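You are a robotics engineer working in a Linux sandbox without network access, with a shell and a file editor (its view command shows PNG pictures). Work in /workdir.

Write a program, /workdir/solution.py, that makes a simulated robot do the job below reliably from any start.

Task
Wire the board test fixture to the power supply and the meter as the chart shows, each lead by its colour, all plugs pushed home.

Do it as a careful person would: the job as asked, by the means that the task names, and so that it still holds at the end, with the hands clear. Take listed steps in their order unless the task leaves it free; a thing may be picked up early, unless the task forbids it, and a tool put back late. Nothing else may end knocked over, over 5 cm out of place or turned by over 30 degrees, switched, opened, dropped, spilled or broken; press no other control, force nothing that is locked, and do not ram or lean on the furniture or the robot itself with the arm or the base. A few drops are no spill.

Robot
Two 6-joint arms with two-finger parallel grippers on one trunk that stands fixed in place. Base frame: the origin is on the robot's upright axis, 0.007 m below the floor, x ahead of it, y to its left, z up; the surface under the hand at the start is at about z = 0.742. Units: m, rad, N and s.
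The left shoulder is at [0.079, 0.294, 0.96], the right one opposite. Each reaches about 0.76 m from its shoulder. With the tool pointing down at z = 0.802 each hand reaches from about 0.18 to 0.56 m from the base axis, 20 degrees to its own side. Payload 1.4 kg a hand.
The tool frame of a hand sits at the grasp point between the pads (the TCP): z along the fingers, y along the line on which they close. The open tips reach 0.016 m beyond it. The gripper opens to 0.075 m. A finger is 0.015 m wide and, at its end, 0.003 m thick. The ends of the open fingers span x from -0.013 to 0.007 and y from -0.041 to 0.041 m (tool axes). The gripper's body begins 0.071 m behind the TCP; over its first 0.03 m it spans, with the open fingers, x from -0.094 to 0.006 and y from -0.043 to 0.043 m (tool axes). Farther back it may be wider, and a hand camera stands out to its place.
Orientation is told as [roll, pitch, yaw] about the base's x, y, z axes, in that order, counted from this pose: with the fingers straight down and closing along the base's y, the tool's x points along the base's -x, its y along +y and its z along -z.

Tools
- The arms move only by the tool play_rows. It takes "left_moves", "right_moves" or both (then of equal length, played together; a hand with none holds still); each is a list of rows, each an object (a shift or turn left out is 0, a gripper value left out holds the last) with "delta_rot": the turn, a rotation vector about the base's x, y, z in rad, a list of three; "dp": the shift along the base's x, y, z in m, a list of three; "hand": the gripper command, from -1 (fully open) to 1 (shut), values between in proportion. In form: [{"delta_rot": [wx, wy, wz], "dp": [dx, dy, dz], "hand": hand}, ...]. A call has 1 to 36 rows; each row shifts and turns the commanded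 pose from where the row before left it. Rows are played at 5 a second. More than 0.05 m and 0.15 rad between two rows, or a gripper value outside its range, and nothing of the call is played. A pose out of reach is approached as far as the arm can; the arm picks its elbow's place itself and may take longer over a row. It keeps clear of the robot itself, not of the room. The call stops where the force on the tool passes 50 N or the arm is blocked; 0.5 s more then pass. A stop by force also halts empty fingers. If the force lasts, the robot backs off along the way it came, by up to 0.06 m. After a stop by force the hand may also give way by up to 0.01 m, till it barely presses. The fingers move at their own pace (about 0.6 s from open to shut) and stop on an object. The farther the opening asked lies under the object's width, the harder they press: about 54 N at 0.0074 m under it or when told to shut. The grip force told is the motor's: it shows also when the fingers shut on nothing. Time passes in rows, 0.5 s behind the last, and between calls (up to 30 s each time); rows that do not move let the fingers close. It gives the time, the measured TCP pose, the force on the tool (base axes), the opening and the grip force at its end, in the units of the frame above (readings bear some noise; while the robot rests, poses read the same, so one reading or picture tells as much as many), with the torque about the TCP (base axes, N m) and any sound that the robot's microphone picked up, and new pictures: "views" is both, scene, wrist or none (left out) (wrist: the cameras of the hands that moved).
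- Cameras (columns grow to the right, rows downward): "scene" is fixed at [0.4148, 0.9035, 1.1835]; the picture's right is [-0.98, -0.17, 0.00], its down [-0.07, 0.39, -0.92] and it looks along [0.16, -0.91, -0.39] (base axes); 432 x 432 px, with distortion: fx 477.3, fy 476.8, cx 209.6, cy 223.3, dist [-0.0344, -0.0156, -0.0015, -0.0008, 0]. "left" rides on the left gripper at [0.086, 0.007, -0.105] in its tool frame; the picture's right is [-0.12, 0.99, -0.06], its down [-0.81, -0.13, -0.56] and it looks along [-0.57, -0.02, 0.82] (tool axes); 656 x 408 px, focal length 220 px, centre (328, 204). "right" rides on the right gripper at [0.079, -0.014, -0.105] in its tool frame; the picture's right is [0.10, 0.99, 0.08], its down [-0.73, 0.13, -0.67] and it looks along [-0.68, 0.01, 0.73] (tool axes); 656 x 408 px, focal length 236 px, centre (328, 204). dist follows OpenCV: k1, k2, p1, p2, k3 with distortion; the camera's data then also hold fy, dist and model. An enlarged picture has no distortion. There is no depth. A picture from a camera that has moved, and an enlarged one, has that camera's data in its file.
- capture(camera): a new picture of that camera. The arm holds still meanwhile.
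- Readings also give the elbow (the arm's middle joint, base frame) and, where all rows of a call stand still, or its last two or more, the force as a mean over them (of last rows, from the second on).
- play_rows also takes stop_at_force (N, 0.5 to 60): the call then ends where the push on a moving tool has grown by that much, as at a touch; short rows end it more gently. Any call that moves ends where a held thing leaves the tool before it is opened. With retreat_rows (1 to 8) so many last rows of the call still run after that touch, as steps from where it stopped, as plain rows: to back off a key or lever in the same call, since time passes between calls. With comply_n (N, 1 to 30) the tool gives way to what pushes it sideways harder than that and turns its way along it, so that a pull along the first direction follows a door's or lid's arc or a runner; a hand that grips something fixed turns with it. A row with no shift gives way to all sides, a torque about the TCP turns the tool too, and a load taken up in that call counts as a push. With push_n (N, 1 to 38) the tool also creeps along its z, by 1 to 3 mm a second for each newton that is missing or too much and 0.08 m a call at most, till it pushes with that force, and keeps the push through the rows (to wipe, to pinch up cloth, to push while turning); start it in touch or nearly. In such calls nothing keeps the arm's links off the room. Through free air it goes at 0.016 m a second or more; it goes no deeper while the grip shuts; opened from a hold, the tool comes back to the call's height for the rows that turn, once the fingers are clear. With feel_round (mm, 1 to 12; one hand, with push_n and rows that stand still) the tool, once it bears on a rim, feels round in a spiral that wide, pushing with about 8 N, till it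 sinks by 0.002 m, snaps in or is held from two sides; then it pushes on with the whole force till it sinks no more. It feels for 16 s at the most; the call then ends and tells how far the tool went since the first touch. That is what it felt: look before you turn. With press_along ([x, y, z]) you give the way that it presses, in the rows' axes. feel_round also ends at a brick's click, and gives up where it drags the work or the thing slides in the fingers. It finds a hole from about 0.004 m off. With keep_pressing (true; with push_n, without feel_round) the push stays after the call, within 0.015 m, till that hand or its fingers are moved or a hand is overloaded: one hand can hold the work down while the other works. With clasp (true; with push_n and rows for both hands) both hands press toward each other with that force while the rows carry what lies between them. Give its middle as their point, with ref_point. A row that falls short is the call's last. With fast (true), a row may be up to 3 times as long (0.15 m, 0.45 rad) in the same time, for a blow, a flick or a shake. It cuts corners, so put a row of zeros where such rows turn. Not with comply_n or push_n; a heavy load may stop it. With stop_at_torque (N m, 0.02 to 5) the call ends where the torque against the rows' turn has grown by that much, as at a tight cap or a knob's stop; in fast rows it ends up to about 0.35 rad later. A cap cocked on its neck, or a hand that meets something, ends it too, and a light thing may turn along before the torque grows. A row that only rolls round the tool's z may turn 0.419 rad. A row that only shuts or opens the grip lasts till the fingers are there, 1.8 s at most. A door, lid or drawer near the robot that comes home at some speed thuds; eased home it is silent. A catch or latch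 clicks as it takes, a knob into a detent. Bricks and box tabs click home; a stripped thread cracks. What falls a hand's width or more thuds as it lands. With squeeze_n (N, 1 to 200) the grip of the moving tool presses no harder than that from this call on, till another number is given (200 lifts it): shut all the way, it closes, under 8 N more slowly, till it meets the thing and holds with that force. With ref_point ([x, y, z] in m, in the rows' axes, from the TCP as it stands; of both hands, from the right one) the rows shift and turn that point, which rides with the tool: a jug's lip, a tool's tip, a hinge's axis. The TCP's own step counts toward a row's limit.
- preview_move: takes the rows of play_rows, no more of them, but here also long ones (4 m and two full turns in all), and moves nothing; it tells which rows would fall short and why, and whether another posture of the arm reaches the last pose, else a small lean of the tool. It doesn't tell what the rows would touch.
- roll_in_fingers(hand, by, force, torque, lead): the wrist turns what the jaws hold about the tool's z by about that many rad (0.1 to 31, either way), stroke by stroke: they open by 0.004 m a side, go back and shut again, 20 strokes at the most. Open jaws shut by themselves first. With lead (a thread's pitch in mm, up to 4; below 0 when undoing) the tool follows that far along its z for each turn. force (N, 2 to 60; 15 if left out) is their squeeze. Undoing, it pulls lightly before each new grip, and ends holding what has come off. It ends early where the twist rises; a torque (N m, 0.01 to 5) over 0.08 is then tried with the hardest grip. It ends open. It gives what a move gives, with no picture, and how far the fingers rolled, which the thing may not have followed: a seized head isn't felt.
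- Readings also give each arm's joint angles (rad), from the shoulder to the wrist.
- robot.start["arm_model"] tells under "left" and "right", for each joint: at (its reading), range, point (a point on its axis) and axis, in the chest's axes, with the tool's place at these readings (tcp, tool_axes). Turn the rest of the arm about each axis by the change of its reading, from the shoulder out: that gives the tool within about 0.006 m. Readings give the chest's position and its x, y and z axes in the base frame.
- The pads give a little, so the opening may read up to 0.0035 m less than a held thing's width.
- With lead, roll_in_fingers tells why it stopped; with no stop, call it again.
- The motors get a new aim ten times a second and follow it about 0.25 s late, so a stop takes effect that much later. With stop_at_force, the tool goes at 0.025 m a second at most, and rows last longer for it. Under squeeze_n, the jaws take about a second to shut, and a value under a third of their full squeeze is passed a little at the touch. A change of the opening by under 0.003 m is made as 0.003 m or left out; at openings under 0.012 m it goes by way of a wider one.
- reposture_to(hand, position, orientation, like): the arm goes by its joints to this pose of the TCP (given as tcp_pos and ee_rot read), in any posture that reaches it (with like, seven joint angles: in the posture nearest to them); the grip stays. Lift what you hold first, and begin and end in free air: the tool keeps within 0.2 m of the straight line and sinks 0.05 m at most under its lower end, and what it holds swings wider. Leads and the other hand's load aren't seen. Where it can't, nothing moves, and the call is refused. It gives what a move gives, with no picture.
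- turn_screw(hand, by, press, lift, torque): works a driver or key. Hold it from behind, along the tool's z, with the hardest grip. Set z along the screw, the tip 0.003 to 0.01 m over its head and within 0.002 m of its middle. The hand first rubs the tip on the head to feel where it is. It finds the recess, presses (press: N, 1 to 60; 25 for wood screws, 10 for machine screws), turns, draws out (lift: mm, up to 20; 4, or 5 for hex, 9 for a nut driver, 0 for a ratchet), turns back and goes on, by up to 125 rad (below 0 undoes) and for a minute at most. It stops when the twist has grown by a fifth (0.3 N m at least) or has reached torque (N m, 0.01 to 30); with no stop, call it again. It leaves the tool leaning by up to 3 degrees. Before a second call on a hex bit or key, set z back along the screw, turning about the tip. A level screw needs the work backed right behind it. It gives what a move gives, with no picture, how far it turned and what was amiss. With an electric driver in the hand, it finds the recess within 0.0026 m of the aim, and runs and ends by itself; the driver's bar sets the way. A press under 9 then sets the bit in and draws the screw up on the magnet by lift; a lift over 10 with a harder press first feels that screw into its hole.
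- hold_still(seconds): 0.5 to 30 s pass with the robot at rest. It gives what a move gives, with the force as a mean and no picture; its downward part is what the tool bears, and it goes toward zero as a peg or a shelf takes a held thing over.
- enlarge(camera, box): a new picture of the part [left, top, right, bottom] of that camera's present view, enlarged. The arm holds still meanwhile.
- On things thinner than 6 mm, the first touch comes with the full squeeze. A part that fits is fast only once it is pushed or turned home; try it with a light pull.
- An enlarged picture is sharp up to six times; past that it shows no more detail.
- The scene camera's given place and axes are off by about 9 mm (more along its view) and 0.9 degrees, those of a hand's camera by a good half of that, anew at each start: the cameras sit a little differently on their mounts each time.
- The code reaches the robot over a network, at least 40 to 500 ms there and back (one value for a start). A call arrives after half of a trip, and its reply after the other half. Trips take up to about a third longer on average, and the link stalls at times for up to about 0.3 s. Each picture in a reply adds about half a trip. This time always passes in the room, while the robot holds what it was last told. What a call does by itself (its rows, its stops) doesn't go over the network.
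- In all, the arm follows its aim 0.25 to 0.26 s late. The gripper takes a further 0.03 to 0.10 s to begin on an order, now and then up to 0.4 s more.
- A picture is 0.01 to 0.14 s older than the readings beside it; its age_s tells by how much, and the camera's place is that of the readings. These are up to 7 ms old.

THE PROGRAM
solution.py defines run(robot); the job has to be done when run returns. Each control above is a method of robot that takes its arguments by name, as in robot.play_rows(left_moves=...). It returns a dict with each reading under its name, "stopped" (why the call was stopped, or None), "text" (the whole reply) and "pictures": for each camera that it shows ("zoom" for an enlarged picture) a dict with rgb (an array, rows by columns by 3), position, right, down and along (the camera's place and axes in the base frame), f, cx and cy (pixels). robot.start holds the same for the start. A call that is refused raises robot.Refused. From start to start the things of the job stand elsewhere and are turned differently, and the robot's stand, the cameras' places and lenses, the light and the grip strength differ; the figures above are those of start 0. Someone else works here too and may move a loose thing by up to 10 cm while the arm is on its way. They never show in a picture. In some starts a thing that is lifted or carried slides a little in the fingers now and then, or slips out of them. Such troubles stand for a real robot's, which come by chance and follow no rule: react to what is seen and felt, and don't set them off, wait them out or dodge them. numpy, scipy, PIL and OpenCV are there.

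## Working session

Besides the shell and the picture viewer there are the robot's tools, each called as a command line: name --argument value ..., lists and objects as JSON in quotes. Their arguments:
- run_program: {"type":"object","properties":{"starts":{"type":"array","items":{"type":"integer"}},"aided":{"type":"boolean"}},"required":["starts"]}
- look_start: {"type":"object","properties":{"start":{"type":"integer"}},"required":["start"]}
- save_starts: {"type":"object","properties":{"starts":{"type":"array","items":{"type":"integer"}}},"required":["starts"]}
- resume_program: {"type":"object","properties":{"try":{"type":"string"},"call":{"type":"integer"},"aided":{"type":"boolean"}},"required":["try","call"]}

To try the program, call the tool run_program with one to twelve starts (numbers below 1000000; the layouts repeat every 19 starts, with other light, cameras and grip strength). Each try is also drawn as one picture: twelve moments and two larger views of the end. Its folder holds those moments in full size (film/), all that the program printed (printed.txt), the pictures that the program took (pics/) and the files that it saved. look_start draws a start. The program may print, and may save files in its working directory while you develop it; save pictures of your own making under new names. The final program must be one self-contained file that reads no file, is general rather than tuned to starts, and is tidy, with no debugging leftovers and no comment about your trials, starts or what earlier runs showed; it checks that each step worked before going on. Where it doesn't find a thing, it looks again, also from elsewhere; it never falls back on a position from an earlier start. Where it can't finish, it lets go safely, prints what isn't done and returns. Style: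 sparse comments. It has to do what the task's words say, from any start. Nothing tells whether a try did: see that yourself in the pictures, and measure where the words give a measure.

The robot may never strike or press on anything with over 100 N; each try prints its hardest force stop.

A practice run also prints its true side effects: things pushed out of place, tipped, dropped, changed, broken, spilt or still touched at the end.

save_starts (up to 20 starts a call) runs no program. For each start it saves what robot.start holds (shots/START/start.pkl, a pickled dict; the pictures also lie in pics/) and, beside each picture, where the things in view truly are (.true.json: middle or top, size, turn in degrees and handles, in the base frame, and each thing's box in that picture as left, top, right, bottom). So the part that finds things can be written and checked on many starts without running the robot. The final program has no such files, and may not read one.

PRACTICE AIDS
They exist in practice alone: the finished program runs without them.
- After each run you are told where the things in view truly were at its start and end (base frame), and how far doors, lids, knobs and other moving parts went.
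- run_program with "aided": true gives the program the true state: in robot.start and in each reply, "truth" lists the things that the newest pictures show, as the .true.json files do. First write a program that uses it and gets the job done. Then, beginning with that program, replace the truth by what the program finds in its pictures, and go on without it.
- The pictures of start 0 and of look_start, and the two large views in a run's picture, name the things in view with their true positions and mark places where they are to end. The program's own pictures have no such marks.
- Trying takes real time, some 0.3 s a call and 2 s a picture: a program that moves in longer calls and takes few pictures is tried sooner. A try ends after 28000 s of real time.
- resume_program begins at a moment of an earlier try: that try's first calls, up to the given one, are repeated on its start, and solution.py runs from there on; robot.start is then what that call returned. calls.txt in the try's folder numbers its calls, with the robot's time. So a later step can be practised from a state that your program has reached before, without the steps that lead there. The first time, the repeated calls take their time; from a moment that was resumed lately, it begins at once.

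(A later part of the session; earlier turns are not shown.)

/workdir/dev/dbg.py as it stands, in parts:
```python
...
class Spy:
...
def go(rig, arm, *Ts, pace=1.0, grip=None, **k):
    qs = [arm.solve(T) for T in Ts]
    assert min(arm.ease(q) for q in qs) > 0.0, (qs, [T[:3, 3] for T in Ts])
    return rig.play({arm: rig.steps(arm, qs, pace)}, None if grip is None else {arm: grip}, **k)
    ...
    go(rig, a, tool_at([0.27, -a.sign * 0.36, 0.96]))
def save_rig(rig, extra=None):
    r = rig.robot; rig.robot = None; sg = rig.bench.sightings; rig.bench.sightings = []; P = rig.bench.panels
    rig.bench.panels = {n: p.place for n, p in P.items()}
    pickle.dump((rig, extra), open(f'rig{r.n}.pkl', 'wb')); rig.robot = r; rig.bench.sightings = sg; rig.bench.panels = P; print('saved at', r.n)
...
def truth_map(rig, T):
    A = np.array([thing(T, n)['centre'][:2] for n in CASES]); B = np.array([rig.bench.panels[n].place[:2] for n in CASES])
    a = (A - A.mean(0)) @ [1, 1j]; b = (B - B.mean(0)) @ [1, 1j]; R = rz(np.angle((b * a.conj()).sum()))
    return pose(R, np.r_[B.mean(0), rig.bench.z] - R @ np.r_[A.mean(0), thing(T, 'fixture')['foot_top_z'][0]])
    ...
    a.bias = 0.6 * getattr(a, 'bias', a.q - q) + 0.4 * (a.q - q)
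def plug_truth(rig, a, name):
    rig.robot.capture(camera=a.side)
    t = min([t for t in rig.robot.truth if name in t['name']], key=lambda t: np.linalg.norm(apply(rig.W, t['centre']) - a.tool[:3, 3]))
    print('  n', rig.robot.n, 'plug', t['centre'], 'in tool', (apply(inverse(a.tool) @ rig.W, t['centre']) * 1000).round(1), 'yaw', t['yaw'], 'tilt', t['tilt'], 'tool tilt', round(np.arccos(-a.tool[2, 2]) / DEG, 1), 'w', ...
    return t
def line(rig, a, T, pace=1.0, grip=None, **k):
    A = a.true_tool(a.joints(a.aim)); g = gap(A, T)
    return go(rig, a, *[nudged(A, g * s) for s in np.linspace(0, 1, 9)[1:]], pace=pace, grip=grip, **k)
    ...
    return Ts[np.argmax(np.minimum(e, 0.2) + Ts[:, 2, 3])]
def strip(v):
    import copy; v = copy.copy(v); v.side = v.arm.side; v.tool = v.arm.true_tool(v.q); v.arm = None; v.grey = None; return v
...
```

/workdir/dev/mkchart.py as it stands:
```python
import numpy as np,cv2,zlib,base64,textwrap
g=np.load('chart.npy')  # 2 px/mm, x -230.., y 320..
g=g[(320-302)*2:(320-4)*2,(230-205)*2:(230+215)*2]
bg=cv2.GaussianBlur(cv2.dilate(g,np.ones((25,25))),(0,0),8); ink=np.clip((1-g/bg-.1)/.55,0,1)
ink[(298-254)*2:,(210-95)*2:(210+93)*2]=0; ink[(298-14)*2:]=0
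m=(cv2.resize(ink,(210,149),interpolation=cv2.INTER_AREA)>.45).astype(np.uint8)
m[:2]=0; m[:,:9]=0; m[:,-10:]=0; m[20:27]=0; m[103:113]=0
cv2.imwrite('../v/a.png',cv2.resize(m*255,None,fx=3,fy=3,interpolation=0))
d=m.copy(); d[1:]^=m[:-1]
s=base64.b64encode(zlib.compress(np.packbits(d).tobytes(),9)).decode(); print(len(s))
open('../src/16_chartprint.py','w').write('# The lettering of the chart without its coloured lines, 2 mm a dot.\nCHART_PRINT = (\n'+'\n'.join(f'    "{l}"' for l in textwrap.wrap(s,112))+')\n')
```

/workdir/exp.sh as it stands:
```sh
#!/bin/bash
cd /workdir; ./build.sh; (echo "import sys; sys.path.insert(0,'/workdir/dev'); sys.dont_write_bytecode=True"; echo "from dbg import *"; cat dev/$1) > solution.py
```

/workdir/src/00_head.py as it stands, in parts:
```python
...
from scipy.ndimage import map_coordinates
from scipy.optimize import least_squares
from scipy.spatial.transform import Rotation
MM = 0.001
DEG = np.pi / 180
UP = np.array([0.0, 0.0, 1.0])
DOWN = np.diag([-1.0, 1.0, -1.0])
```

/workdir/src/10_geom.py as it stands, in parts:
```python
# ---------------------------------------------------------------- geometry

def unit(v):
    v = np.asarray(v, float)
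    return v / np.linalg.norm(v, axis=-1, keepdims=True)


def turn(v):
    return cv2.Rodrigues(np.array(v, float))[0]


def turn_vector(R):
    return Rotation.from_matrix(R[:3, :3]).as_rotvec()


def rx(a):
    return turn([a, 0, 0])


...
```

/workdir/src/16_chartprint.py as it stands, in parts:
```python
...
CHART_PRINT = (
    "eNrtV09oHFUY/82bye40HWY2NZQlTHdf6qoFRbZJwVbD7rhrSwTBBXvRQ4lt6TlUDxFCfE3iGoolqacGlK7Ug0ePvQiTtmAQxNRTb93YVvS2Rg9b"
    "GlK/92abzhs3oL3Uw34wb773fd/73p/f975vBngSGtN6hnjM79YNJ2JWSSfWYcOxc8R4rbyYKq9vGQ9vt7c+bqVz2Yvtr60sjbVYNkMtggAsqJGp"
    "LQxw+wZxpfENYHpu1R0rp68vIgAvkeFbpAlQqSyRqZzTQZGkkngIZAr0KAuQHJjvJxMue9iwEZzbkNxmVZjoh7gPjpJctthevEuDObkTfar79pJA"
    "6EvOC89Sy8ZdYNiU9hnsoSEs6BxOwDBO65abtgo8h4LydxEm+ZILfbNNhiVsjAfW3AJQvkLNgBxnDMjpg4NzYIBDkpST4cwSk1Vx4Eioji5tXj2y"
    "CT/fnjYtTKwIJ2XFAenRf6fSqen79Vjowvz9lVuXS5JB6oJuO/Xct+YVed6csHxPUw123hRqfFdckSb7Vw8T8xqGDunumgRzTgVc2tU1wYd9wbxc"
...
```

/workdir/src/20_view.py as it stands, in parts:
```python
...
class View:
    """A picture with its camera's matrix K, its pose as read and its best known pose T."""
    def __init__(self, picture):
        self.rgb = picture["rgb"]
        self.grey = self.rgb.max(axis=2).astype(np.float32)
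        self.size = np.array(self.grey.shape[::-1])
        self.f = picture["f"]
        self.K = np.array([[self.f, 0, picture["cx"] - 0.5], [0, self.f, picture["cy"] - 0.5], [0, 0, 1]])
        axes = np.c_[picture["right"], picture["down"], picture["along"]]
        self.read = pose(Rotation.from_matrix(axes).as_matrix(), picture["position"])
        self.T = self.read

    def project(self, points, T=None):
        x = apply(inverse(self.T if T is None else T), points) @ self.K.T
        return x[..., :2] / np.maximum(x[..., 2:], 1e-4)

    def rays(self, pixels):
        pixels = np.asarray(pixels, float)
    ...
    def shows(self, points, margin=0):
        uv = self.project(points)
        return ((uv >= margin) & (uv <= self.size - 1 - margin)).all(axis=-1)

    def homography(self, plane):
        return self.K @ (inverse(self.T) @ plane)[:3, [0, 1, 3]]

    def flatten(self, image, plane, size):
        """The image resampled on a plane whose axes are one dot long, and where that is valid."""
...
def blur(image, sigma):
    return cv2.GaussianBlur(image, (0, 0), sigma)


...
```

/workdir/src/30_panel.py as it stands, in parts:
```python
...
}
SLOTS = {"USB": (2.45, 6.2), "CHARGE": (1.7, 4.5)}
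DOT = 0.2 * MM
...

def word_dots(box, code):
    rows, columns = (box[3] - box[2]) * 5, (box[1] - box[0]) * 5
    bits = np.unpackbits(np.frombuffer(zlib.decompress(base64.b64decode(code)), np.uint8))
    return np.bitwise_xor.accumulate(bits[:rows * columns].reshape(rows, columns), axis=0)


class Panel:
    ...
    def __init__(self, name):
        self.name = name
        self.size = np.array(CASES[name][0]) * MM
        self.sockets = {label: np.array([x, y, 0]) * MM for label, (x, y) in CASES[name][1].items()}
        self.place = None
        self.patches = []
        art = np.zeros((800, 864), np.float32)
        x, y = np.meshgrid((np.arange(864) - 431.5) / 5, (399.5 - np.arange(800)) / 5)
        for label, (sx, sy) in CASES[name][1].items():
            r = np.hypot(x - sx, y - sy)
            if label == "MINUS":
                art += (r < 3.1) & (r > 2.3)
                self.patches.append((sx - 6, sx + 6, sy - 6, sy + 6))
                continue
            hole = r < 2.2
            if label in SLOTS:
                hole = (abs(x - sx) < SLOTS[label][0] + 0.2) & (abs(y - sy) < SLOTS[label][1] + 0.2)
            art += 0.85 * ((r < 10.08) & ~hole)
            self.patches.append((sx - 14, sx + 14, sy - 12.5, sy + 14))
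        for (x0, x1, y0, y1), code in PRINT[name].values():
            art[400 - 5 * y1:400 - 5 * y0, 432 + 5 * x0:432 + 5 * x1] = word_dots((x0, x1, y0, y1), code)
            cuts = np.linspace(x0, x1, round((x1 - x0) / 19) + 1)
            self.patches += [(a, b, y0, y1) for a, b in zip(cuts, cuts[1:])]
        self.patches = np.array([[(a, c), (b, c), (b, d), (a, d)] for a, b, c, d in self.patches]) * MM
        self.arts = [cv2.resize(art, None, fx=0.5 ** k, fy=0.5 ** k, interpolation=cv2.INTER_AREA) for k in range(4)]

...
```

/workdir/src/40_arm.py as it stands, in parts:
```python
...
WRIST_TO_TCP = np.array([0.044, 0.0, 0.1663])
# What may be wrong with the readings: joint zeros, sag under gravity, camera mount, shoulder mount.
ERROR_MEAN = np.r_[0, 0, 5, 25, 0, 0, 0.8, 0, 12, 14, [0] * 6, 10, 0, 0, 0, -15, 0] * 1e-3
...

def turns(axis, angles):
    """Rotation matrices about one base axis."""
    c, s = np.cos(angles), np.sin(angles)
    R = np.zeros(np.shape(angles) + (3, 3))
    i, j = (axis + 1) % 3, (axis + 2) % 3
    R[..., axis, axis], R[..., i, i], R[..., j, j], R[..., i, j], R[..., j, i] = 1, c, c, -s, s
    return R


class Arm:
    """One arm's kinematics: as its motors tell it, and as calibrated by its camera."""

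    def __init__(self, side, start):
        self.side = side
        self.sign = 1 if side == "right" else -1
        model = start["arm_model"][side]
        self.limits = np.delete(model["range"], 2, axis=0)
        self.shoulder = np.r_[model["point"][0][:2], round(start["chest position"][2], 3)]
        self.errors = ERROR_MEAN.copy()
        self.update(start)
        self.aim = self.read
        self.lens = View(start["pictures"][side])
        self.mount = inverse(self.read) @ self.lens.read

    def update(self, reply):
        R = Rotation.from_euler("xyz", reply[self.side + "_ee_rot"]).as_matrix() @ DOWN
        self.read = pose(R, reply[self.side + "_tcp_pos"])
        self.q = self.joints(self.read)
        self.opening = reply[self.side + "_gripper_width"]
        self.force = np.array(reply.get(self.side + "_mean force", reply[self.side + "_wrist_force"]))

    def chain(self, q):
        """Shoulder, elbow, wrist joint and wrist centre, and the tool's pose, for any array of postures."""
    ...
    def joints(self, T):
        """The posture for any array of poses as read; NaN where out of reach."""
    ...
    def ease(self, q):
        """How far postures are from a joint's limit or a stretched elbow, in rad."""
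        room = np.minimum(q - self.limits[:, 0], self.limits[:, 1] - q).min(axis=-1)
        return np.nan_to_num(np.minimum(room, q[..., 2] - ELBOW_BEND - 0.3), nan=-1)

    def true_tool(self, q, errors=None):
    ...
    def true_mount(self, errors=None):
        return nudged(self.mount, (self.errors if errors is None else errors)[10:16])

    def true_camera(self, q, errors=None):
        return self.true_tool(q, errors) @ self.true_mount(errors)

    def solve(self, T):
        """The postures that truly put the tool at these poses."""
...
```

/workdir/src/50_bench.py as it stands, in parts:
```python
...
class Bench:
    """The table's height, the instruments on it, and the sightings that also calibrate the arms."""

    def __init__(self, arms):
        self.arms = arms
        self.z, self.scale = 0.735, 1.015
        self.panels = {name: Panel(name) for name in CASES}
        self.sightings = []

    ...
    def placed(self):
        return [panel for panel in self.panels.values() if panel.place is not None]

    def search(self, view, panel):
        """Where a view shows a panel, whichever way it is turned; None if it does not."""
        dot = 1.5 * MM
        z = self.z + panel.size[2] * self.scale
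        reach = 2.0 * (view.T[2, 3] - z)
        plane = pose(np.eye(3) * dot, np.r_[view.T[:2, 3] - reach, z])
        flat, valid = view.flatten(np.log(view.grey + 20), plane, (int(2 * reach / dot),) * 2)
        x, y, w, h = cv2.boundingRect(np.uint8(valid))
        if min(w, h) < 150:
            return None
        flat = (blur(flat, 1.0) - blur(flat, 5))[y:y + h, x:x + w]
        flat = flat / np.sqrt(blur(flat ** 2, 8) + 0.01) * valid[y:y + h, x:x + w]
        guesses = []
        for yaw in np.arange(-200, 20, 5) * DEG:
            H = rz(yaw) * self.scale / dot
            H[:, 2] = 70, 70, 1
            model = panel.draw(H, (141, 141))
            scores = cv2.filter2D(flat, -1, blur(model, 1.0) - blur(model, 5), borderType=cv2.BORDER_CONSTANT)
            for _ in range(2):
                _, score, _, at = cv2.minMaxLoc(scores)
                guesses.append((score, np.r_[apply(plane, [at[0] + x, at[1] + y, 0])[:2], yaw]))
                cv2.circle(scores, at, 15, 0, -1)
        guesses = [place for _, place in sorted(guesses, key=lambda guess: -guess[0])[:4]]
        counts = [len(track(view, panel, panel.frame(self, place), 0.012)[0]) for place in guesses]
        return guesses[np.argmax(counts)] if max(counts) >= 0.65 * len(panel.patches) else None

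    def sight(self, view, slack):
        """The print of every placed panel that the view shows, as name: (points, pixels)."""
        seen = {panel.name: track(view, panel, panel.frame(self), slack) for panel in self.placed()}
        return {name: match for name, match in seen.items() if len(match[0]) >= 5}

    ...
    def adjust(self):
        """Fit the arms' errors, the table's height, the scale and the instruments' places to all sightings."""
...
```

View /workdir/v/b.png

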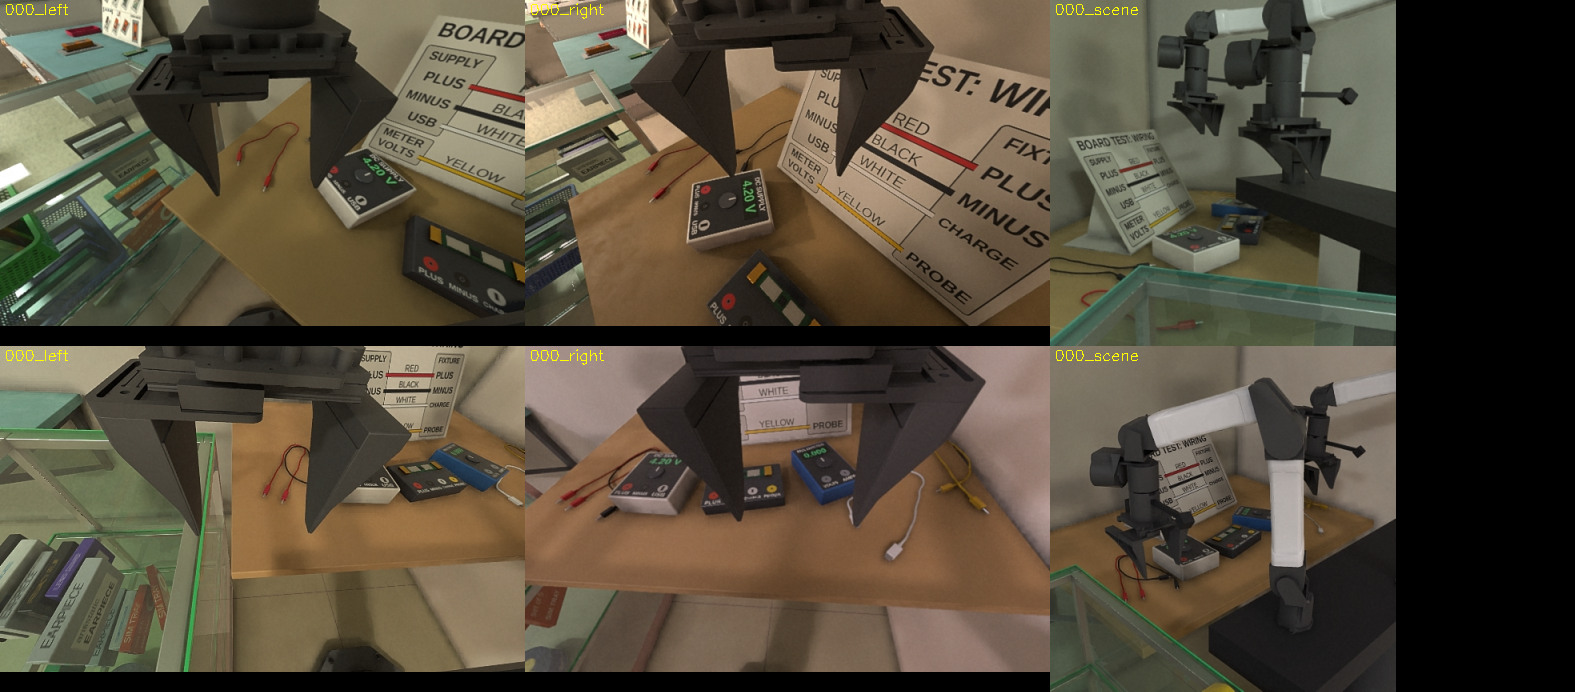

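View /workdir/v/a.png

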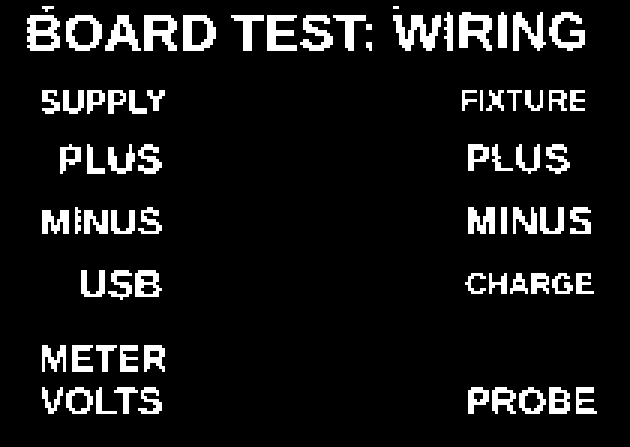

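```bash
cd /workdir && sed -i 's/m\[:2\]=0; m\[:,:9\]/m[:4]=0; m[:,:9]/' dev/mkchart.py && (cd dev && python3 mkchart.py) && cp -r src src_old1 && python3 - <<'E'
import re
def sub(f,a,b):
    s=open(f).read(); assert a in s,(f,a); open(f,'w').write(s.replace(a,b))
s=open('src/40_arm.py').read(); i=s.index('def turns'); j=s.index('class Arm')
turns=s[i:j]; open('src/40_arm.py','w').write(s[:i]+s[j:])
open('src/10_geom.py','w').write('''# ---------------------------------------------------------------- geometry

def length(v):
    return np.linalg.norm(v, axis=-1)


def unit(v):
    return np.asarray(v, float) / (length(v)[..., None] + 1e-12)


def turn(v):
    return cv2.Rodrigues(np.array(v, float))[0]


'''+turns+'''def rx(angles):
    return turns(0, angles)


def ry(angles):
    return turns(1, angles)


def rz(angles):
    return turns(2, angles)


def attitude(yaw, tilt, lean=0.0):
    """The tool's axes, counted from straight down; a tilt above zero lowers the camera."""
    return rz(yaw) @ ry(-tilt) @ rx(lean) @ DOWN


def wrap(a):
    return (a + np.pi) % (2 * np.pi) - np.pi


def heading(v):
    return np.arctan2(v[..., 1], v[..., 0])


def pose(R=np.eye(3), p=(0, 0, 0)):
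    T = np.zeros(np.broadcast_shapes(np.shape(R)[:-2], np.shape(p)[:-1]) + (4, 4))
    T[..., :3, :3], T[..., :3, 3], T[..., 3, 3] = R, p, 1
    return T


def inverse(T):
    R = np.swapaxes(T[..., :3, :3], -1, -2)
    return pose(R, -(R @ T[..., :3, 3:])[..., 0])


def apply(T, points):
    points = np.asarray(points, float)
    origin = T[..., None, :3, 3] if points.ndim > 1 else T[..., :3, 3]
    return points @ np.swapaxes(T[..., :3, :3], -1, -2) + origin


def shifted(T, d):
    return pose(T[..., :3, :3], T[..., :3, 3] + d)


def nudged(T, d):
    """T shifted by d[:3] and turned by d[3:] about its own origin, in the outer axes."""
    return pose(turn(d[3:6]) @ T[:3, :3], T[:3, 3] + d[:3])


def gap(A, B):
    """The nudge that takes A to B."""
    return np.r_[B[:3, 3] - A[:3, 3], Rotation.from_matrix(B[:3, :3] @ A[:3, :3].T).as_rotvec()]
''')
sub('src/30_panel.py','''def word_dots(box, code):
    rows, columns = (box[3] - box[2]) * 5, (box[1] - box[0]) * 5
''','''def unpack(code, rows, columns):
''')
sub('src/30_panel.py','word_dots((x0, x1, y0, y1), code)','unpack(code, 5 * (y1 - y0), 5 * (x1 - x0))')
sub('src/20_view.py','''        self.T = self.read
''','''        self.T = self.read
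        self.balls = np.zeros((0, 4))

    @property
    def eye(self):
        return self.T[:3, 3]
''')
sub('src/20_view.py','''    def homography(''','''    def unhidden(self, depth=0.6):
        """The pixels that the robot does not cover, up to that distance."""
        mask = np.ones(self.grey.shape, np.uint8)
        angles = np.linspace(0, 2 * np.pi, 12, endpoint=False)
        for centre, radius in zip(self.balls[:, :3], self.balls[:, 3] * 1.1 + 0.5 * MM):
            ray = centre - self.eye
            if ray @ self.T[:3, 2] > radius + 5 * MM and length(ray) < depth:
                side = unit(np.cross(ray, self.T[:3, 1]))
                rim = np.outer(np.cos(angles), side) + np.outer(np.sin(angles), np.cross(unit(ray), side))
                cv2.fillConvexPoly(mask, np.int32(self.project(centre + radius * rim).round()), 0)
        return mask

    def homography(''')
sub('src/40_arm.py','''        self.aim = self.read
''','''        self.aim = self.read
        self.plug = self.hold = None
''')
E
cat > src/38_shape.py <<'E'
# ---------------------------------------------------------------- shapes

# A finger's sections in the tool's frame: z, x of its slanting back, thickness. Its straight edge is at x = 6 mm.
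FINGER = np.array([(-49, -94, 22), (-42, -75, 19), (-28, -50, 13), (-10, -31, 7), (16, -5, 3)]) * MM
PALM = np.array([(x, y, -74, 16) for x in (-84, -58, -32, -6) for y in (-33, -11, 11, 33)]
                + [(-44, 0, z, 32) for z in (-105, -135, -170)] + [(-82, 0, -96, 20)]) * MM


def finger_balls(pitch):
    """Balls that fill a finger whose pad lies at y = 0, no closer together than the pitch."""
    balls, z = [], 14.4 * MM
    while z > -64 * MM:
        back, thickness = (np.interp(z, FINGER[:, 0], FINGER[:, i]) for i in (1, 2))
        r = thickness / 2
        step = max(1.2 * r, pitch)
        first, last = back + 1.3 * r, 6 * MM - r
        balls += [(x, r, z, r) for x in np.linspace(first, last, int((last - first) / step) + 2)]
        z -= step
    return np.array(balls)


FINGER_BALLS = {False: finger_balls(16 * MM), True: finger_balls(3 * MM)}


def carried(T, balls):
    centres = apply(T, balls[:, :3])
    return np.concatenate([centres, np.broadcast_to(balls[:, 3:], centres.shape[:-1] + (1,))], axis=-1)


def strung(a, b, shares, radius):
    """Balls along the lines from a to b."""
    centres = a[..., None, :] + (b - a)[..., None, :] * np.reshape(shares, (-1, 1))
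    return np.concatenate([centres, np.full(centres.shape[:-1] + (1,), radius)], axis=-1)


def apart(a, b):
    """The least gap between two sets of balls; either may come as a stack of sets."""
    a, b = np.float32(a), np.float32(b)
    p, q = a[..., :3], np.swapaxes(b[..., :3], -1, -2)
    squares = (p * p).sum(axis=-1, keepdims=True) + (q * q).sum(axis=-2, keepdims=True) - 2 * p @ q
    return (np.sqrt(np.maximum(squares, 0)) - 1.15 * (a[..., 3:] + b[..., None, :, 3])).min(axis=(-1, -2))


def screened(eye, points, balls):
    """Which of the points the balls hide from the eye."""
    rays, centres = points - eye, balls[:, :3] - eye
    along = unit(rays) @ centres.T
    inside = length(centres) ** 2 - along ** 2 < (balls[:, 3] * 1.1 + 0.5 * MM) ** 2
    return (inside & (along > 0.02) & (along < length(rays)[..., None])).any(axis=-1)


class Space:
    """What the arms must keep off: a level floor and named blocks."""

    def __init__(self):
        self.floor = 0.85
        self.blocks = {}
        self.put("yoke", pose(), (-0.1, -0.405, 0.815), (0.162, 0.405, 0.895))
        self.put("trunk", pose(), (-0.1, -0.1, 0.0), (0.08, 0.1, 1.8))
        for y in (-0.3, 0.3):
            self.put(("shoulder", y), pose(p=(0.06, y, 0)), (-0.04, -0.04, 0.8), (0.045, 0.04, 0.99))

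    def put(self, name, T, low, high):
        self.blocks[name] = inverse(T @ pose(p=np.add(low, high) / 2)), np.subtract(high, low) / 2

    def distance(self, points):
        flat = np.float32(points).reshape(-1, 3).T
        least = flat[2] - np.float32(self.floor)
        for T, half in self.blocks.values():
            d = abs(np.float32(T[:3, :3]) @ flat + np.float32(T[:3, 3:])) - np.float32(half)[:, None]
            least = np.minimum(least, np.sqrt((np.maximum(d, 0) ** 2).sum(axis=0)) + np.minimum(d.max(axis=0), 0))
        return least.reshape(np.shape(points)[:-1])

    def clearance(self, balls):
        return (self.distance(balls[..., :3]) - 1.15 * balls[..., 3]).min(axis=-1)

    def hides(self, eye, points):
        """Which of the points the blocks hide from the eye."""
        hidden = np.zeros(np.shape(points)[:-1], bool)
        for T, half in self.blocks.values():
            start = apply(T, eye)
            way = apply(T, points) - start + 1e-9
            a, b = (-half - start) / way, (half - start) / way
            enter, leave = np.minimum(a, b).max(axis=-1), np.maximum(a, b).min(axis=-1)
            hidden |= (enter < leave) & (enter > 0) & (leave < 1)
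        return hidden
E
cat >> src/40_arm.py <<'E'

    def hand(self, opening, fine=False):
        """Balls that fill the hand, in the tool's frame: camera, stalk, palm and fingers."""
        camera = apply(self.mount, [0, 0, -0.02])
        finger = FINGER_BALLS[fine] + [0, opening / 2, 0, 0]
        stalk = strung(camera, np.array([-0.044, 0, camera[2]]), (0.2, 0.35, 0.5, 0.65), 6 * MM)
        return np.vstack([np.r_[camera, 19 * MM], stalk, PALM, finger, finger * [1, -1, 1, 1]])

    def links(self, q):
        """Balls that fill the upper arm, the forearm and the wrist."""
        shoulder, elbow, wrist, centre = np.moveaxis(self.chain(q)[0], -2, 0)
        motor = centre + np.cross(rz(self.sign * q[..., 0])[..., 1], unit(wrist - centre))
        return np.concatenate([strung(shoulder, elbow, (0.45, 0.63, 0.81, 1.0), 0.045),
                               strung(elbow, wrist, (0.2, 0.4, 0.6, 0.8, 1.0), 0.042),
                               strung(centre, motor, (0.045, 0.07), 0.037)], axis=-2)

    def balls(self, q=None, opening=None, fine=False):
        q = self.q if q is None else q
        hand = self.hand(self.opening if opening is None else opening, fine)
        return np.concatenate([carried(self.true_tool(q), hand), self.links(q)], axis=-2)
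E
cat > src/35_chart.py <<'E'
# ---------------------------------------------------------------- the chart

# Where each socket's line ends on the chart, in mm from the middle of its lower edge.
TERMINALS = {
    ("supply", "PLUS"): (-70, 192), ("supply", "MINUS"): (-70, 150), ("supply", "USB"): (-70, 108),
    ("meter", "VOLTS"): (-70, 30), ("fixture", "PLUS"): (70, 192), ("fixture", "MINUS"): (70, 150),
    ("fixture", "CHARGE"): (70, 108), ("fixture", "PROBE"): (70, 30),
}
INKS = {"red": (0.9, 0.25, 0.25), "black": (0.25, 0.25, 0.25), "white": (1.0, 1.0, 1.0), "yellow": (1.0, 0.8, 0.25)}


def ripple(image):
    return blur(image, 0.8) - blur(image, 3)


class Chart:
    """The wiring chart. Its place is x, y and yaw of the middle of its lower edge, and its scale."""

    def __init__(self):
        self.ink = np.float32(unpack(CHART_PRINT, 149, 210))
        self.place = None

    @staticmethod
    def frame(place, z):
        return pose(rz(place[2]) @ rx(60 * DEG) * place[3], [place[0], place[1], z + 2 * MM])

    def sheet(self, view, image, place, z, dot, width=0.42):
        plane = self.frame(place, z) @ pose(np.diag([dot, -dot, dot]), [(dot - width) / 2, 0.298 - dot / 2, 0])
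        flat, valid = view.flatten(image, plane, (round(width / dot), round(0.298 / dot)))
        return flat * (valid if flat.ndim == 2 else valid[..., None])

    def locate(self, view, z, middle, yaw):
        """Look for the chart behind a point, facing about that way. True if it is there."""
        shade, free = -np.log(blur(view.grey, 0.7) + 15), np.float32(view.unhidden())

        def match(place, dot, width=0.42):
            model = ripple(cv2.resize(self.ink, (round(0.42 / dot), round(0.298 / dot)), interpolation=cv2.INTER_AREA))
            valid = cv2.erode(self.sheet(view, free, place, z, dot, width), np.ones((7, 7)))
            flat = np.clip(ripple(self.sheet(view, shade, place, z, dot, width)), -0.25, 0.25) * valid
            near = np.float32(blur(abs(model), 2) > 0.02)
            power = cv2.matchTemplate(flat ** 2, near, cv2.TM_CCORR)[0] + 0.5
            return cv2.matchTemplate(flat, model, cv2.TM_CCORR)[0] / np.sqrt(power * (model ** 2).sum())

        guesses = []
        for angle, depth, scale in itertools.product(yaw + np.arange(-32, 33, 4) * DEG, np.arange(0, 0.4, 0.012),
                                                     (0.94, 0.98, 1.02, 1.06)):
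            scores = match(np.r_[middle + rz(angle)[:2, 1] * depth, angle, scale], 6 * MM, 0.96)
            aside = (np.argmax(scores) * 6 * MM - 0.27) * scale
            guesses.append((scores.max(), np.r_[middle + rz(angle)[:2, :2] @ [aside, depth], angle, scale]))
        place = max(guesses, key=lambda guess: guess[0])[1]
        for dot in (6 * MM, 2 * MM):
            simplex = place + np.vstack([np.zeros(4), np.diag([1, 1, 4, 3]) * dot])
            fit = minimize(lambda x: -match(x, dot)[0], place, method="Nelder-Mead",
                           options={"initial_simplex": simplex, "maxfev": 200})
            place = fit.x
        self.score = -fit.fun
        if -fit.fun > 0.5:
            self.place = place
        return -fit.fun > 0.5

    def read(self, view, z):
        """The two sockets that the chart joins with each colour; None if the view does not show them all."""
        rgb = self.sheet(view, np.float32(view.rgb), self.place, z, 2 * MM)
        free = self.sheet(view, view.unhidden(), self.place, z, 2 * MM)
        misfit = []
        for x, y in TERMINALS.values():
            row, column = 148 - y // 2, 105 + x // 2
            word = np.s_[row - 7:row + 8, 14:56] if x < 0 else np.s_[row - 7:row + 8, 154:198]
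            if not free[row - 7:row + 8, column - 3:column + 4].all() or not free[word].all():
                return None
            if np.corrcoef(ripple(rgb.max(axis=2))[word].ravel(), ripple(self.ink)[word].ravel())[0, 1] > -0.5:
                return None
            ink = rgb[row:row + 2, column - 3:column + 4].mean(axis=(0, 1))
            paper = rgb[row + 5:row + 8, column - 3:column + 4].mean(axis=(0, 1))
            misfit.append([length(np.log((ink + 5) / (paper + 5) / colour)) ** 2 for colour in INKS.values()])
        wiring = {colour: [] for colour in INKS}
        for first in (0, 4):
            for row, colour in zip(*linear_sum_assignment(misfit[first:first + 4])):
                wiring[list(INKS)[colour]].append(list(TERMINALS)[first + row])
        return wiring
E
sed -i 's/from scipy.optimize import least_squares/from scipy.optimize import least_squares, linear_sum_assignment, minimize/' src/00_head.py
cat > src/60_rig.py <<'E'
# ---------------------------------------------------------------- the robot

ROOM = 18 * MM
STIFFNESS = np.array([80, 80, 80, 10, 10, 10])
# The joints stick within about this much of their aim.
STICTION = np.array([5.5, 14, -11, 8, -5.5, 8]) * 1e-3


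class Trouble(Exception):
    """A step did not work."""


class Rig:
    """Moves and pictures, with the commanded poses kept track of."""

    def __init__(self, robot):
        self.robot = robot
        self.arms = [Arm(side, robot.start) for side in ("left", "right")]
        self.space = Space()
        self.bench = Bench(self.arms, self.space)
        self.reply = robot.start
        self.random = np.random.default_rng(0)

    def other(self, arm):
        return self.arms[arm is self.arms[0]]

    def note(self, reply):
        self.reply = reply
        for arm in self.arms:
            arm.update(reply)

    def play(self, arm, path, grip=None, **options):
        """Run an arm through a list of postures."""
        self.heard = ""
        for first in range(0, len(path), 36):
            rows, aim = [], arm.aim
            for T in arm.chain(np.array(path[first:first + 36]))[1]:
                step = gap(aim, T).round(7)
                rows.append({"dp": step[:3].tolist(), "delta_rot": step[3:].tolist()})
                aim = T
            if grip is not None:
                rows[0]["hand"] = float(np.clip(1 - 2 * grip / 0.075, -1, 1))
            self.note(self.robot.play_rows(**{arm.side + "_moves": rows}, **options))
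            self.heard += " ".join(line for line in self.reply["text"].split("\n") if line.startswith("heard"))
            arm.aim = aim
            if self.reply["stopped"] or "short" in self.reply["text"]:
                arm.aim = arm.read
                raise Trouble(f"the {arm.side} arm stopped: {self.reply['stopped'] or 'it fell short'}")

    def steps(self, arm, postures, pace=1.0):
        """Rows through the postures from the commanded one, eased in and out."""
        knots = np.array([arm.joints(arm.aim)] + list(postures))
        if not np.isfinite(knots).all():
            raise Trouble(f"out of the {arm.side} arm's reach")
        fine = np.vstack([np.linspace(a, b, 12, endpoint=False) for a, b in zip(knots, knots[1:])] + [knots[-1:]])
        T = arm.chain(fine)[1]
        shift = length(np.diff(T[:, :3, 3], axis=0))
        twist = np.linalg.norm(np.diff(T[:, :3, :3], axis=0), axis=(1, 2)) / np.sqrt(2)
        swing = abs(np.diff(fine, axis=0)).max(axis=1)
        way = np.r_[0, np.cumsum(np.max([shift / 0.042, twist / 0.135, swing / 0.2], axis=0) / pace + 1e-9)]
        count = int(np.ceil(way[-1])) + (way[-1] > 0.5)
        speeds = np.ones(count)
        speeds[[0, -1]] = 0.5
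        marks = np.cumsum(speeds) / speeds.sum() * way[-1]
        return list(np.array([np.interp(marks, way, joint) for joint in fine.T]).T)

    def grip(self, arm, opening):
        self.play(arm, [arm.joints(arm.aim)] * 3, opening)

    def room(self, arm, q, opening=None, load=None, others=None):
        """How far postures keep an arm and its load from the surroundings, from itself and from other balls."""
        balls = arm.balls(q, opening)
        room = apart(balls[..., :1, :], balls[..., -11:-2, :]) + ROOM / 2
        if load is not None:
            balls = np.concatenate([balls, carried(arm.true_tool(q), load)], axis=-2)
        room = np.minimum(room, self.space.clearance(balls))
        return room if others is None else np.minimum(room, apart(balls, others))

    def route(self, arm, goal):
        """Postures that lead clear of everything to the goal."""
        start = arm.joints(arm.aim)
        load = None if arm.plug is None else carried(arm.hold, arm.plug.balls)
        others = self.other(arm).balls()
        if self.other(arm).plug:
            others = np.vstack([others, carried(self.other(arm).tool @ self.other(arm).hold, self.other(arm).plug.balls)])
        ends = np.array([start, goal])
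        tight = self.room(arm, ends, None, load, others)

        def clear(q):
            need = np.minimum((tight + 0.08 * length(q[:, None] - ends)).min(axis=1), ROOM) - 2 * MM
            good = (arm.ease(q) > min(0.04, arm.ease(ends).min() - 0.001)) & (self.room(arm, q, None, load, others) > need)
            if arm.plug:
                slack = arm.plug.slack(arm.true_tool(np.vstack([ends, q])) @ arm.hold)
                good &= slack[2:] > min(0, slack[:2].min()) - 0.01
            return good

        def free(a, b):
            return clear(np.linspace(a, b, int(4 + 22 * abs(a - b).max()))).all()

        def cost(*knots):
            tcp = arm.chain(np.vstack([np.linspace(a, b, 6) for a, b in zip(knots, knots[1:])]))[1][:, :3, 3]
            return length(np.diff(tcp, axis=0)).sum() + 0.1 * length(np.diff(knots, axis=0)).sum()

        if free(start, goal):
            return [goal]
        outward, inward = [start], [goal]
        for spread in (0.12, 0.2, 0.3, 0.45, 0.6, 0.3, 0.45, 0.6):
            vias = start + self.random.random((50, 1)) * (goal - start) + self.random.normal(0, spread, (50, 6))
            for via in sorted(vias[clear(vias)], key=lambda via: cost(start, via, goal)):
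                first, second = free(start, via), free(via, goal)
                if first and second:
                    return [via, goal]
                outward += [via] * int(first)
                inward += [via] * int(second)
            pairs = itertools.product(outward[-20:], inward[-20:])
            for a, b in sorted(pairs, key=lambda pair: cost(start, *pair, goal))[:200:5]:
                if free(a, b):
                    return [a, b, goal]
        raise Trouble(f"no clear way for the {arm.side} arm")

    def travel(self, arm, goal, grip=None):
        self.play(arm, self.steps(arm, self.route(arm, goal), 0.7 if arm.plug else 1.0), grip)

    def straight(self, arm, T, pace=0.25, **options):
        start = arm.true_tool(arm.joints(arm.aim))
        path = arm.solve(np.array([nudged(start, gap(start, T) * share) for share in (0.25, 0.5, 0.75, 1)]))
        if arm.ease(path).min() < 0.01:
            raise Trouble(f"out of the {arm.side} arm's reach")
        self.play(arm, self.steps(arm, path, pace), **options)

    def settle(self, arm, q):
        """Go to a posture nearby and shake off the joints' friction there."""
        shake = [q + STICTION * size * (-1) ** i for i, size in enumerate(np.linspace(2.0, 0.8, 7))]
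        self.play(arm, self.steps(arm, [q], 0.4) + shake + [q])
        arm.aim = nudged(arm.aim, 0.7 * gap(arm.aim, arm.read))

    def make_way(self, arm, balls, margin=0.04):
        """Take an arm out of the way of these balls, unless it is already."""
        if apart(arm.balls(), balls) > margin:
            return
        swing, reach, rise, tilt = np.array(list(itertools.product(
            np.arange(-1.0, 1.01, 0.25), (0.19, 0.24), (-0.01, 0.05, 0.12), (0.0, 0.6)))).T
        q = arm.joints(pose(attitude(swing, tilt), arm.shoulder + rz(swing)[..., 0] * (reach + 0.12 * tilt)[:, None]
                            + np.outer(rise + 0.1 * tilt, UP)))
        q = q[arm.ease(q) > 0.1]
        q = q[self.room(arm, q, others=self.other(arm).balls()) > ROOM]
        if len(q):
            gain = np.minimum(apart(arm.balls(q), balls), margin + 0.04) - 0.01 * length(q - arm.q)
            self.travel(arm, q[np.argmax(gain)])

    def vantage(self, arm, points, distance, liking):
        """A posture from which the camera sees the points. liking rates directions to the eye and postures."""
        points = np.reshape(points, (-1, 3))
        target, count, draw = points.mean(axis=0), 4000, self.random.uniform
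        R = attitude(heading(target - arm.shoulder) + draw(-2.3, 2.3, count), draw(-0.6, 1.4, count), draw(-0.9, 0.9, count))
        pixels = np.c_[draw((0.3, 0.1), (0.7, 0.45), (count, 2)) * arm.lens.size, np.ones(count)]
        mount = arm.true_mount()
        offsets = apply(mount, unit(pixels @ np.linalg.inv(arm.lens.K).T) * draw(*distance, (count, 1)))
        q = arm.joints(pose(R, target - (R @ offsets[..., None])[..., 0]))
        q = q[arm.ease(q) > 0.1]
        cameras = arm.true_tool(q) @ mount
        x = apply(inverse(cameras), points) @ arm.lens.K.T
        uv = x[..., :2] / np.maximum(x[..., 2:], 1e-4)
        framed = ((uv > 6) & (uv < arm.lens.size - 6)).all(axis=(1, 2))
        q, eyes = q[framed], cameras[framed, :3, 3]
        order = np.argsort(0.03 * length(q - arm.q) - liking(unit(eyes - target), q))[:600]
        others = self.other(arm).balls()
        for batch in np.array_split(order, len(order) // 40 + 1):
            for i in batch[self.room(arm, q[batch], others=others) > ROOM + 5 * MM] if len(batch) else ():
                balls = np.vstack([arm.balls(q[i], fine=True), self.other(arm).balls(fine=True)])
                if not (screened(eyes[i], points, balls) | self.space.hides(eyes[i], points)).any():
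                    return q[i]
        return None

    def look(self, arm, at=None, zoom=1.0):
        """A picture from an arm's camera, enlarged about a point if one is given."""
        if at is None:
            picture = self.robot.capture(camera=arm.side)["pictures"][arm.side]
        else:
            half = arm.lens.size / np.clip(zoom, 1.1, 6) / 2
            middle = np.clip(arm.lens.project(at, arm.true_camera(arm.q)), half, arm.lens.size - half)
            box = [int(round(edge)) for edge in np.r_[middle - half, middle + half]]
            picture = self.robot.enlarge(camera=arm.side, box=box)["pictures"]["zoom"]
        view = View(picture)
        view.arm = arm
        view.q = arm.joints(view.read @ inverse(arm.mount))
        view.T = arm.true_camera(view.q)
        view.balls = np.vstack([arm.balls(view.q, fine=True), self.other(arm).balls(fine=True)])
        return view
E
python3 - <<'E'
def sub(f,a,b):
    s=open(f).read(); assert a in s,(f,a); open(f,'w').write(s.replace(a,b))
sub('/workdir/src/50_bench.py','''    def __init__(self, arms):
        self.arms = arms
''','''    def __init__(self, arms, space):
        self.arms, self.space = arms, space
        self.chart = Chart()
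        self.table = None
''')
sub('/workdir/src/50_bench.py','''    def search(self''','''    def row(self):
        """A frame in the middle of the row of instruments: x along it to the right, y to the back."""
        places = np.array([panel.place[:2] for panel in self.placed()])
        along = np.linalg.svd(places - places.mean(axis=0))[2][0]
        along *= np.sign(sum(np.cos(heading(along) - panel.place[2]) for panel in self.placed()))
        return pose(rz(heading(along)), np.r_[places.mean(axis=0), self.z])

    def furnish(self):
        """Enter what is known of the bench among the obstacles."""
        for panel in self.placed():
            width, depth, height = panel.size * self.scale
            T = pose(rz(panel.place[2]), np.r_[panel.place[:2], self.z])
            self.space.put(panel.name, T, (-width / 2, -depth / 2, -0.01), (width / 2, depth / 2, height))
            (x0, x1, y0, y1) = np.array(FITTINGS[panel.name]) * MM * self.scale
            self.space.put((panel.name, "fitting"), T, (x0, y0, height - 0.01), (x1, y1, height + 6 * MM))
        if self.chart.place is not None:
            width, height = np.array([0.22, 0.305]) * self.chart.place[3]
            T = self.chart.frame(np.r_[self.chart.place[:3], 1], self.z)
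            self.space.put("chart", T, (-width, -0.02, -0.02), (width, height, 0.006))
            self.space.put("easel", T, (-width, -0.02, -0.17), (width, 0.6 * height, 0))
        if self.table is not None:
            T, (left, right, front, back) = self.table
            self.space.put("right wall", T, (right - 0.004, -2, -1), (2, 2, 2))
            self.space.put("back wall", T, (-2, back, -1), (2, 2, 2))
            self.space.put("cabinet", T, (-2, -2, -1), (left - 0.005, 2, 0.115))

    def search(self''')
sub('/workdir/src/30_panel.py','SLOTS = {','FITTINGS = {"supply": (-22, 22, -24, 24), "fixture": (-72, 72, -4, 48), "meter": (-24, 24, -26, 24)}\nSLOTS = {')
E
cat > src/70_survey.py <<'E'
# ---------------------------------------------------------------- getting to know the bench

# Places of the hand for a first look round: x, y toward its own side, z, yaw toward the middle and tilt in degrees.
LOOKOUTS = [(0.30, 0.30, 0.98, -15, 22), (0.31, 0.15, 0.98, 10, 25), (0.28, 0.15, 0.98, 40, 5),
            (0.27, 0.30, 0.98, -70, 10), (0.24, 0.36, 0.98, -100, 0), (0.34, 0.12, 0.95, -20, 35)]


def look_round(rig):
    """Find the three instruments, from high above."""
    bench = rig.bench
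    for count, (x, y, z, yaw, tilt) in enumerate(LOOKOUTS):
        if count >= 3 and len(bench.placed()) == len(bench.panels):
            break
        for arm in rig.arms:
            goal = arm.joints(pose(attitude(arm.sign * yaw * DEG, tilt * DEG), (x, -arm.sign * y, z)))
            rig.make_way(rig.other(arm), arm.balls(goal), 0.02)
            rig.travel(arm, goal)
            view = rig.look(arm)
            for panel in bench.panels.values():
                if panel.place is None:
                    panel.place = bench.search(view, panel)
            bench.sightings.append((view, bench.sight(view, 0.045)))
            if any(seen for _, seen in bench.sightings):
                bench.adjust()
    missing = [panel.name for panel in bench.panels.values() if panel.place is None]
    if missing:
        raise Trouble("could not find the " + " and the ".join(missing))


def calibrate(rig, arm, count):
    """Look at the instruments from postures that differ as much as they can."""
    bench = rig.bench
    panels = sorted(bench.placed(), key=lambda panel: length(panel.place[:2] - arm.shoulder[:2]))
    rig.make_way(rig.other(arm), np.array([np.r_[panel.place[:2], 0.92, 0.1] for panel in panels[:2]]), 0.1)
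    for i in range(count):
        taken = np.array([view.q for view, seen in bench.sightings if view.arm is arm and seen] + [arm.q])

        def liking(directions, q):
            return length((q[:, None] - taken) * [1.5, 1, 1, 1, 1.5, 0.7]).min(axis=1) - 10 * (directions[:, 2] < 0.6)

        panel = panels[i % 2]
        corners = apply(panel.frame(bench), panel.size * [[0.4, 0.4, 0], [-0.4, 0.4, 0], [0.4, -0.4, 0], [-0.4, -0.4, 0]])
        goal = rig.vantage(arm, corners + 8 * MM * UP, (0.19, 0.3), liking)
        if goal is not None:
            rig.travel(arm, goal)
            view = rig.look(arm)
            bench.sightings.append((view, bench.sight(view, 0.025)))
        if i in (2, count - 1):
            print(bench.adjust().round(1))
            bench.furnish()


def read_chart(rig):
    bench = rig.bench
    row = bench.row()
    for attempt in range(6):
        arm = sorted(rig.arms, key=lambda arm: length(arm.shoulder - row[:3, 3]))[attempt % 2]
        place = bench.chart.place
        if place is None:
            place = np.r_[apply(row, [0, 0.18, 0])[:2], heading(row[:3, 0]), 1.1]
        frame = bench.chart.frame(place, bench.z)
        points = apply(frame, [(x, y, 0.03) for x in (-0.2, -0.1, 0, 0.1, 0.2) for y in (0.06, 0.27)])
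        facing = unit(frame[:3, 2] + 0.2 * UP + rig.random.normal(0, 0.05 * attempt, 3))
        goal = rig.vantage(arm, points, (0.36, 0.55), lambda directions, q: 2 * directions @ facing)
        if goal is not None:
            rig.travel(arm, goal)
            view = rig.look(arm)
            if bench.chart.locate(view, bench.z, row[:2, 3], heading(row[:3, 0])):
                wiring = bench.chart.read(view, bench.z)
                if wiring:
                    return wiring
    raise Trouble("could not read the chart")


def survey(rig):
    """Map the bench and calibrate the arms. Returns the wiring that the chart shows."""
    bench = rig.bench
    for arm in rig.arms:
        rig.grip(arm, 0.02)
    look_round(rig)
    bench.furnish()
    rig.space.put("unseen", bench.row() @ pose(rx(60 * DEG), (0, 0.07, 0)), (-0.4, 0, -0.3), (0.4, 0.33, 0))
    rig.space.put("unseen2", bench.row(), (0.42, -1, -1), (1, 1, 1))
    wiring = read_chart(rig)
    del rig.space.blocks["unseen"]
    bench.furnish()
    rig.space.floor = bench.z + 0.07
    for arm in rig.arms:
        calibrate(rig, arm, 8)
    rig.space.floor = bench.z
    return wiring
E
python3 - <<'E'
s=open('/workdir/dev/dbg.py').read()
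i=s.index('def go('); j=s.index('def save_rig'); s=s[:i]+s[j:]
i=s.index('SH = np'); j=s.index('def plug_truth'); s=s[:i]+s[j:]
i=s.index('def line('); j=s.index('def strip'); s=s[:i]+s[j:]
open('/workdir/dev/dbg.py','w').write(s)
E
cat > dev/e8.py <<'E'
def run(robot):
    t0=time.time(); rig=Rig(Spy(robot)); b=rig.bench; ALL={}
    look=rig.look
    def lk(*a):
        v=look(*a)
        for t in rig.robot.truth: ALL[(t['name'],tuple(np.round(t['centre'],2)))]=t
        return v
    rig.look=lk
    w=survey(rig); print(w,b.chart.place,b.chart.score,b.z,b.scale,rig.reply['t'],time.time()-t0); save_rig(rig,w)
    D=dict(survey=[strip(v) for v,_ in b.sightings],tiles=[],close=[]); rig.space.floor=b.z+0.1
    for x,y in ((-.36,0),(-.1,-.1),(.1,-.1),(.34,0)):
        p=apply(b.row(),[x,y,0]); arm=min(rig.arms,key=lambda a:length(a.shoulder-p))
        rig.make_way(rig.other(arm),np.array([np.r_[p[:2],.95,.1]]))
        q=rig.vantage(arm,p+[0,0,.06],(.24,.3),lambda d,q:d[:,2])
        if q is None: print('no tile',x); continue
        rig.travel(arm,q); D['tiles']+=[strip(rig.look(arm)),strip(rig.look(arm,p,1.6))]
    T=list(ALL.values()); W=truth_map(rig,T); D.update(truth=T,W=W); rig.space.floor=b.z+0.03; done=[]
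    rig.space.put('c',b.row(),(-1,-1,-1),(-.45,1,.11))
    for t in sorted(T,key=lambda t:t['centre'][1]):
        p=apply(W,t['centre'])
        if 'plug' not in t['name'] or any(length(p-o)<.005 for o in done): continue
        done.append(p); arm=min(rig.arms,key=lambda a:length(a.shoulder-p)); vs=[]
        rig.make_way(rig.other(arm),np.array([np.r_[p[:2],.95,.1]]))
        for lik in (lambda d,q:d[:,2], lambda d,q:-abs(d@unit(vs[0].eye-p)-.75)+.3*d[:,2]):
            q=rig.vantage(arm,p,(.18,.24),lik)
            if q is None: print('no view',t['name']); break
            rig.travel(arm,q); vs.append(strip(rig.look(arm,p,5)))
        D['close'].append((t,vs))
    pickle.dump(D,open('data.pkl','wb')); print(rig.reply['t'],time.time()-t0,[t for t in T if 'chart' in t['name']][:1])
E
./exp.sh e8.py
```

```text
1240
```

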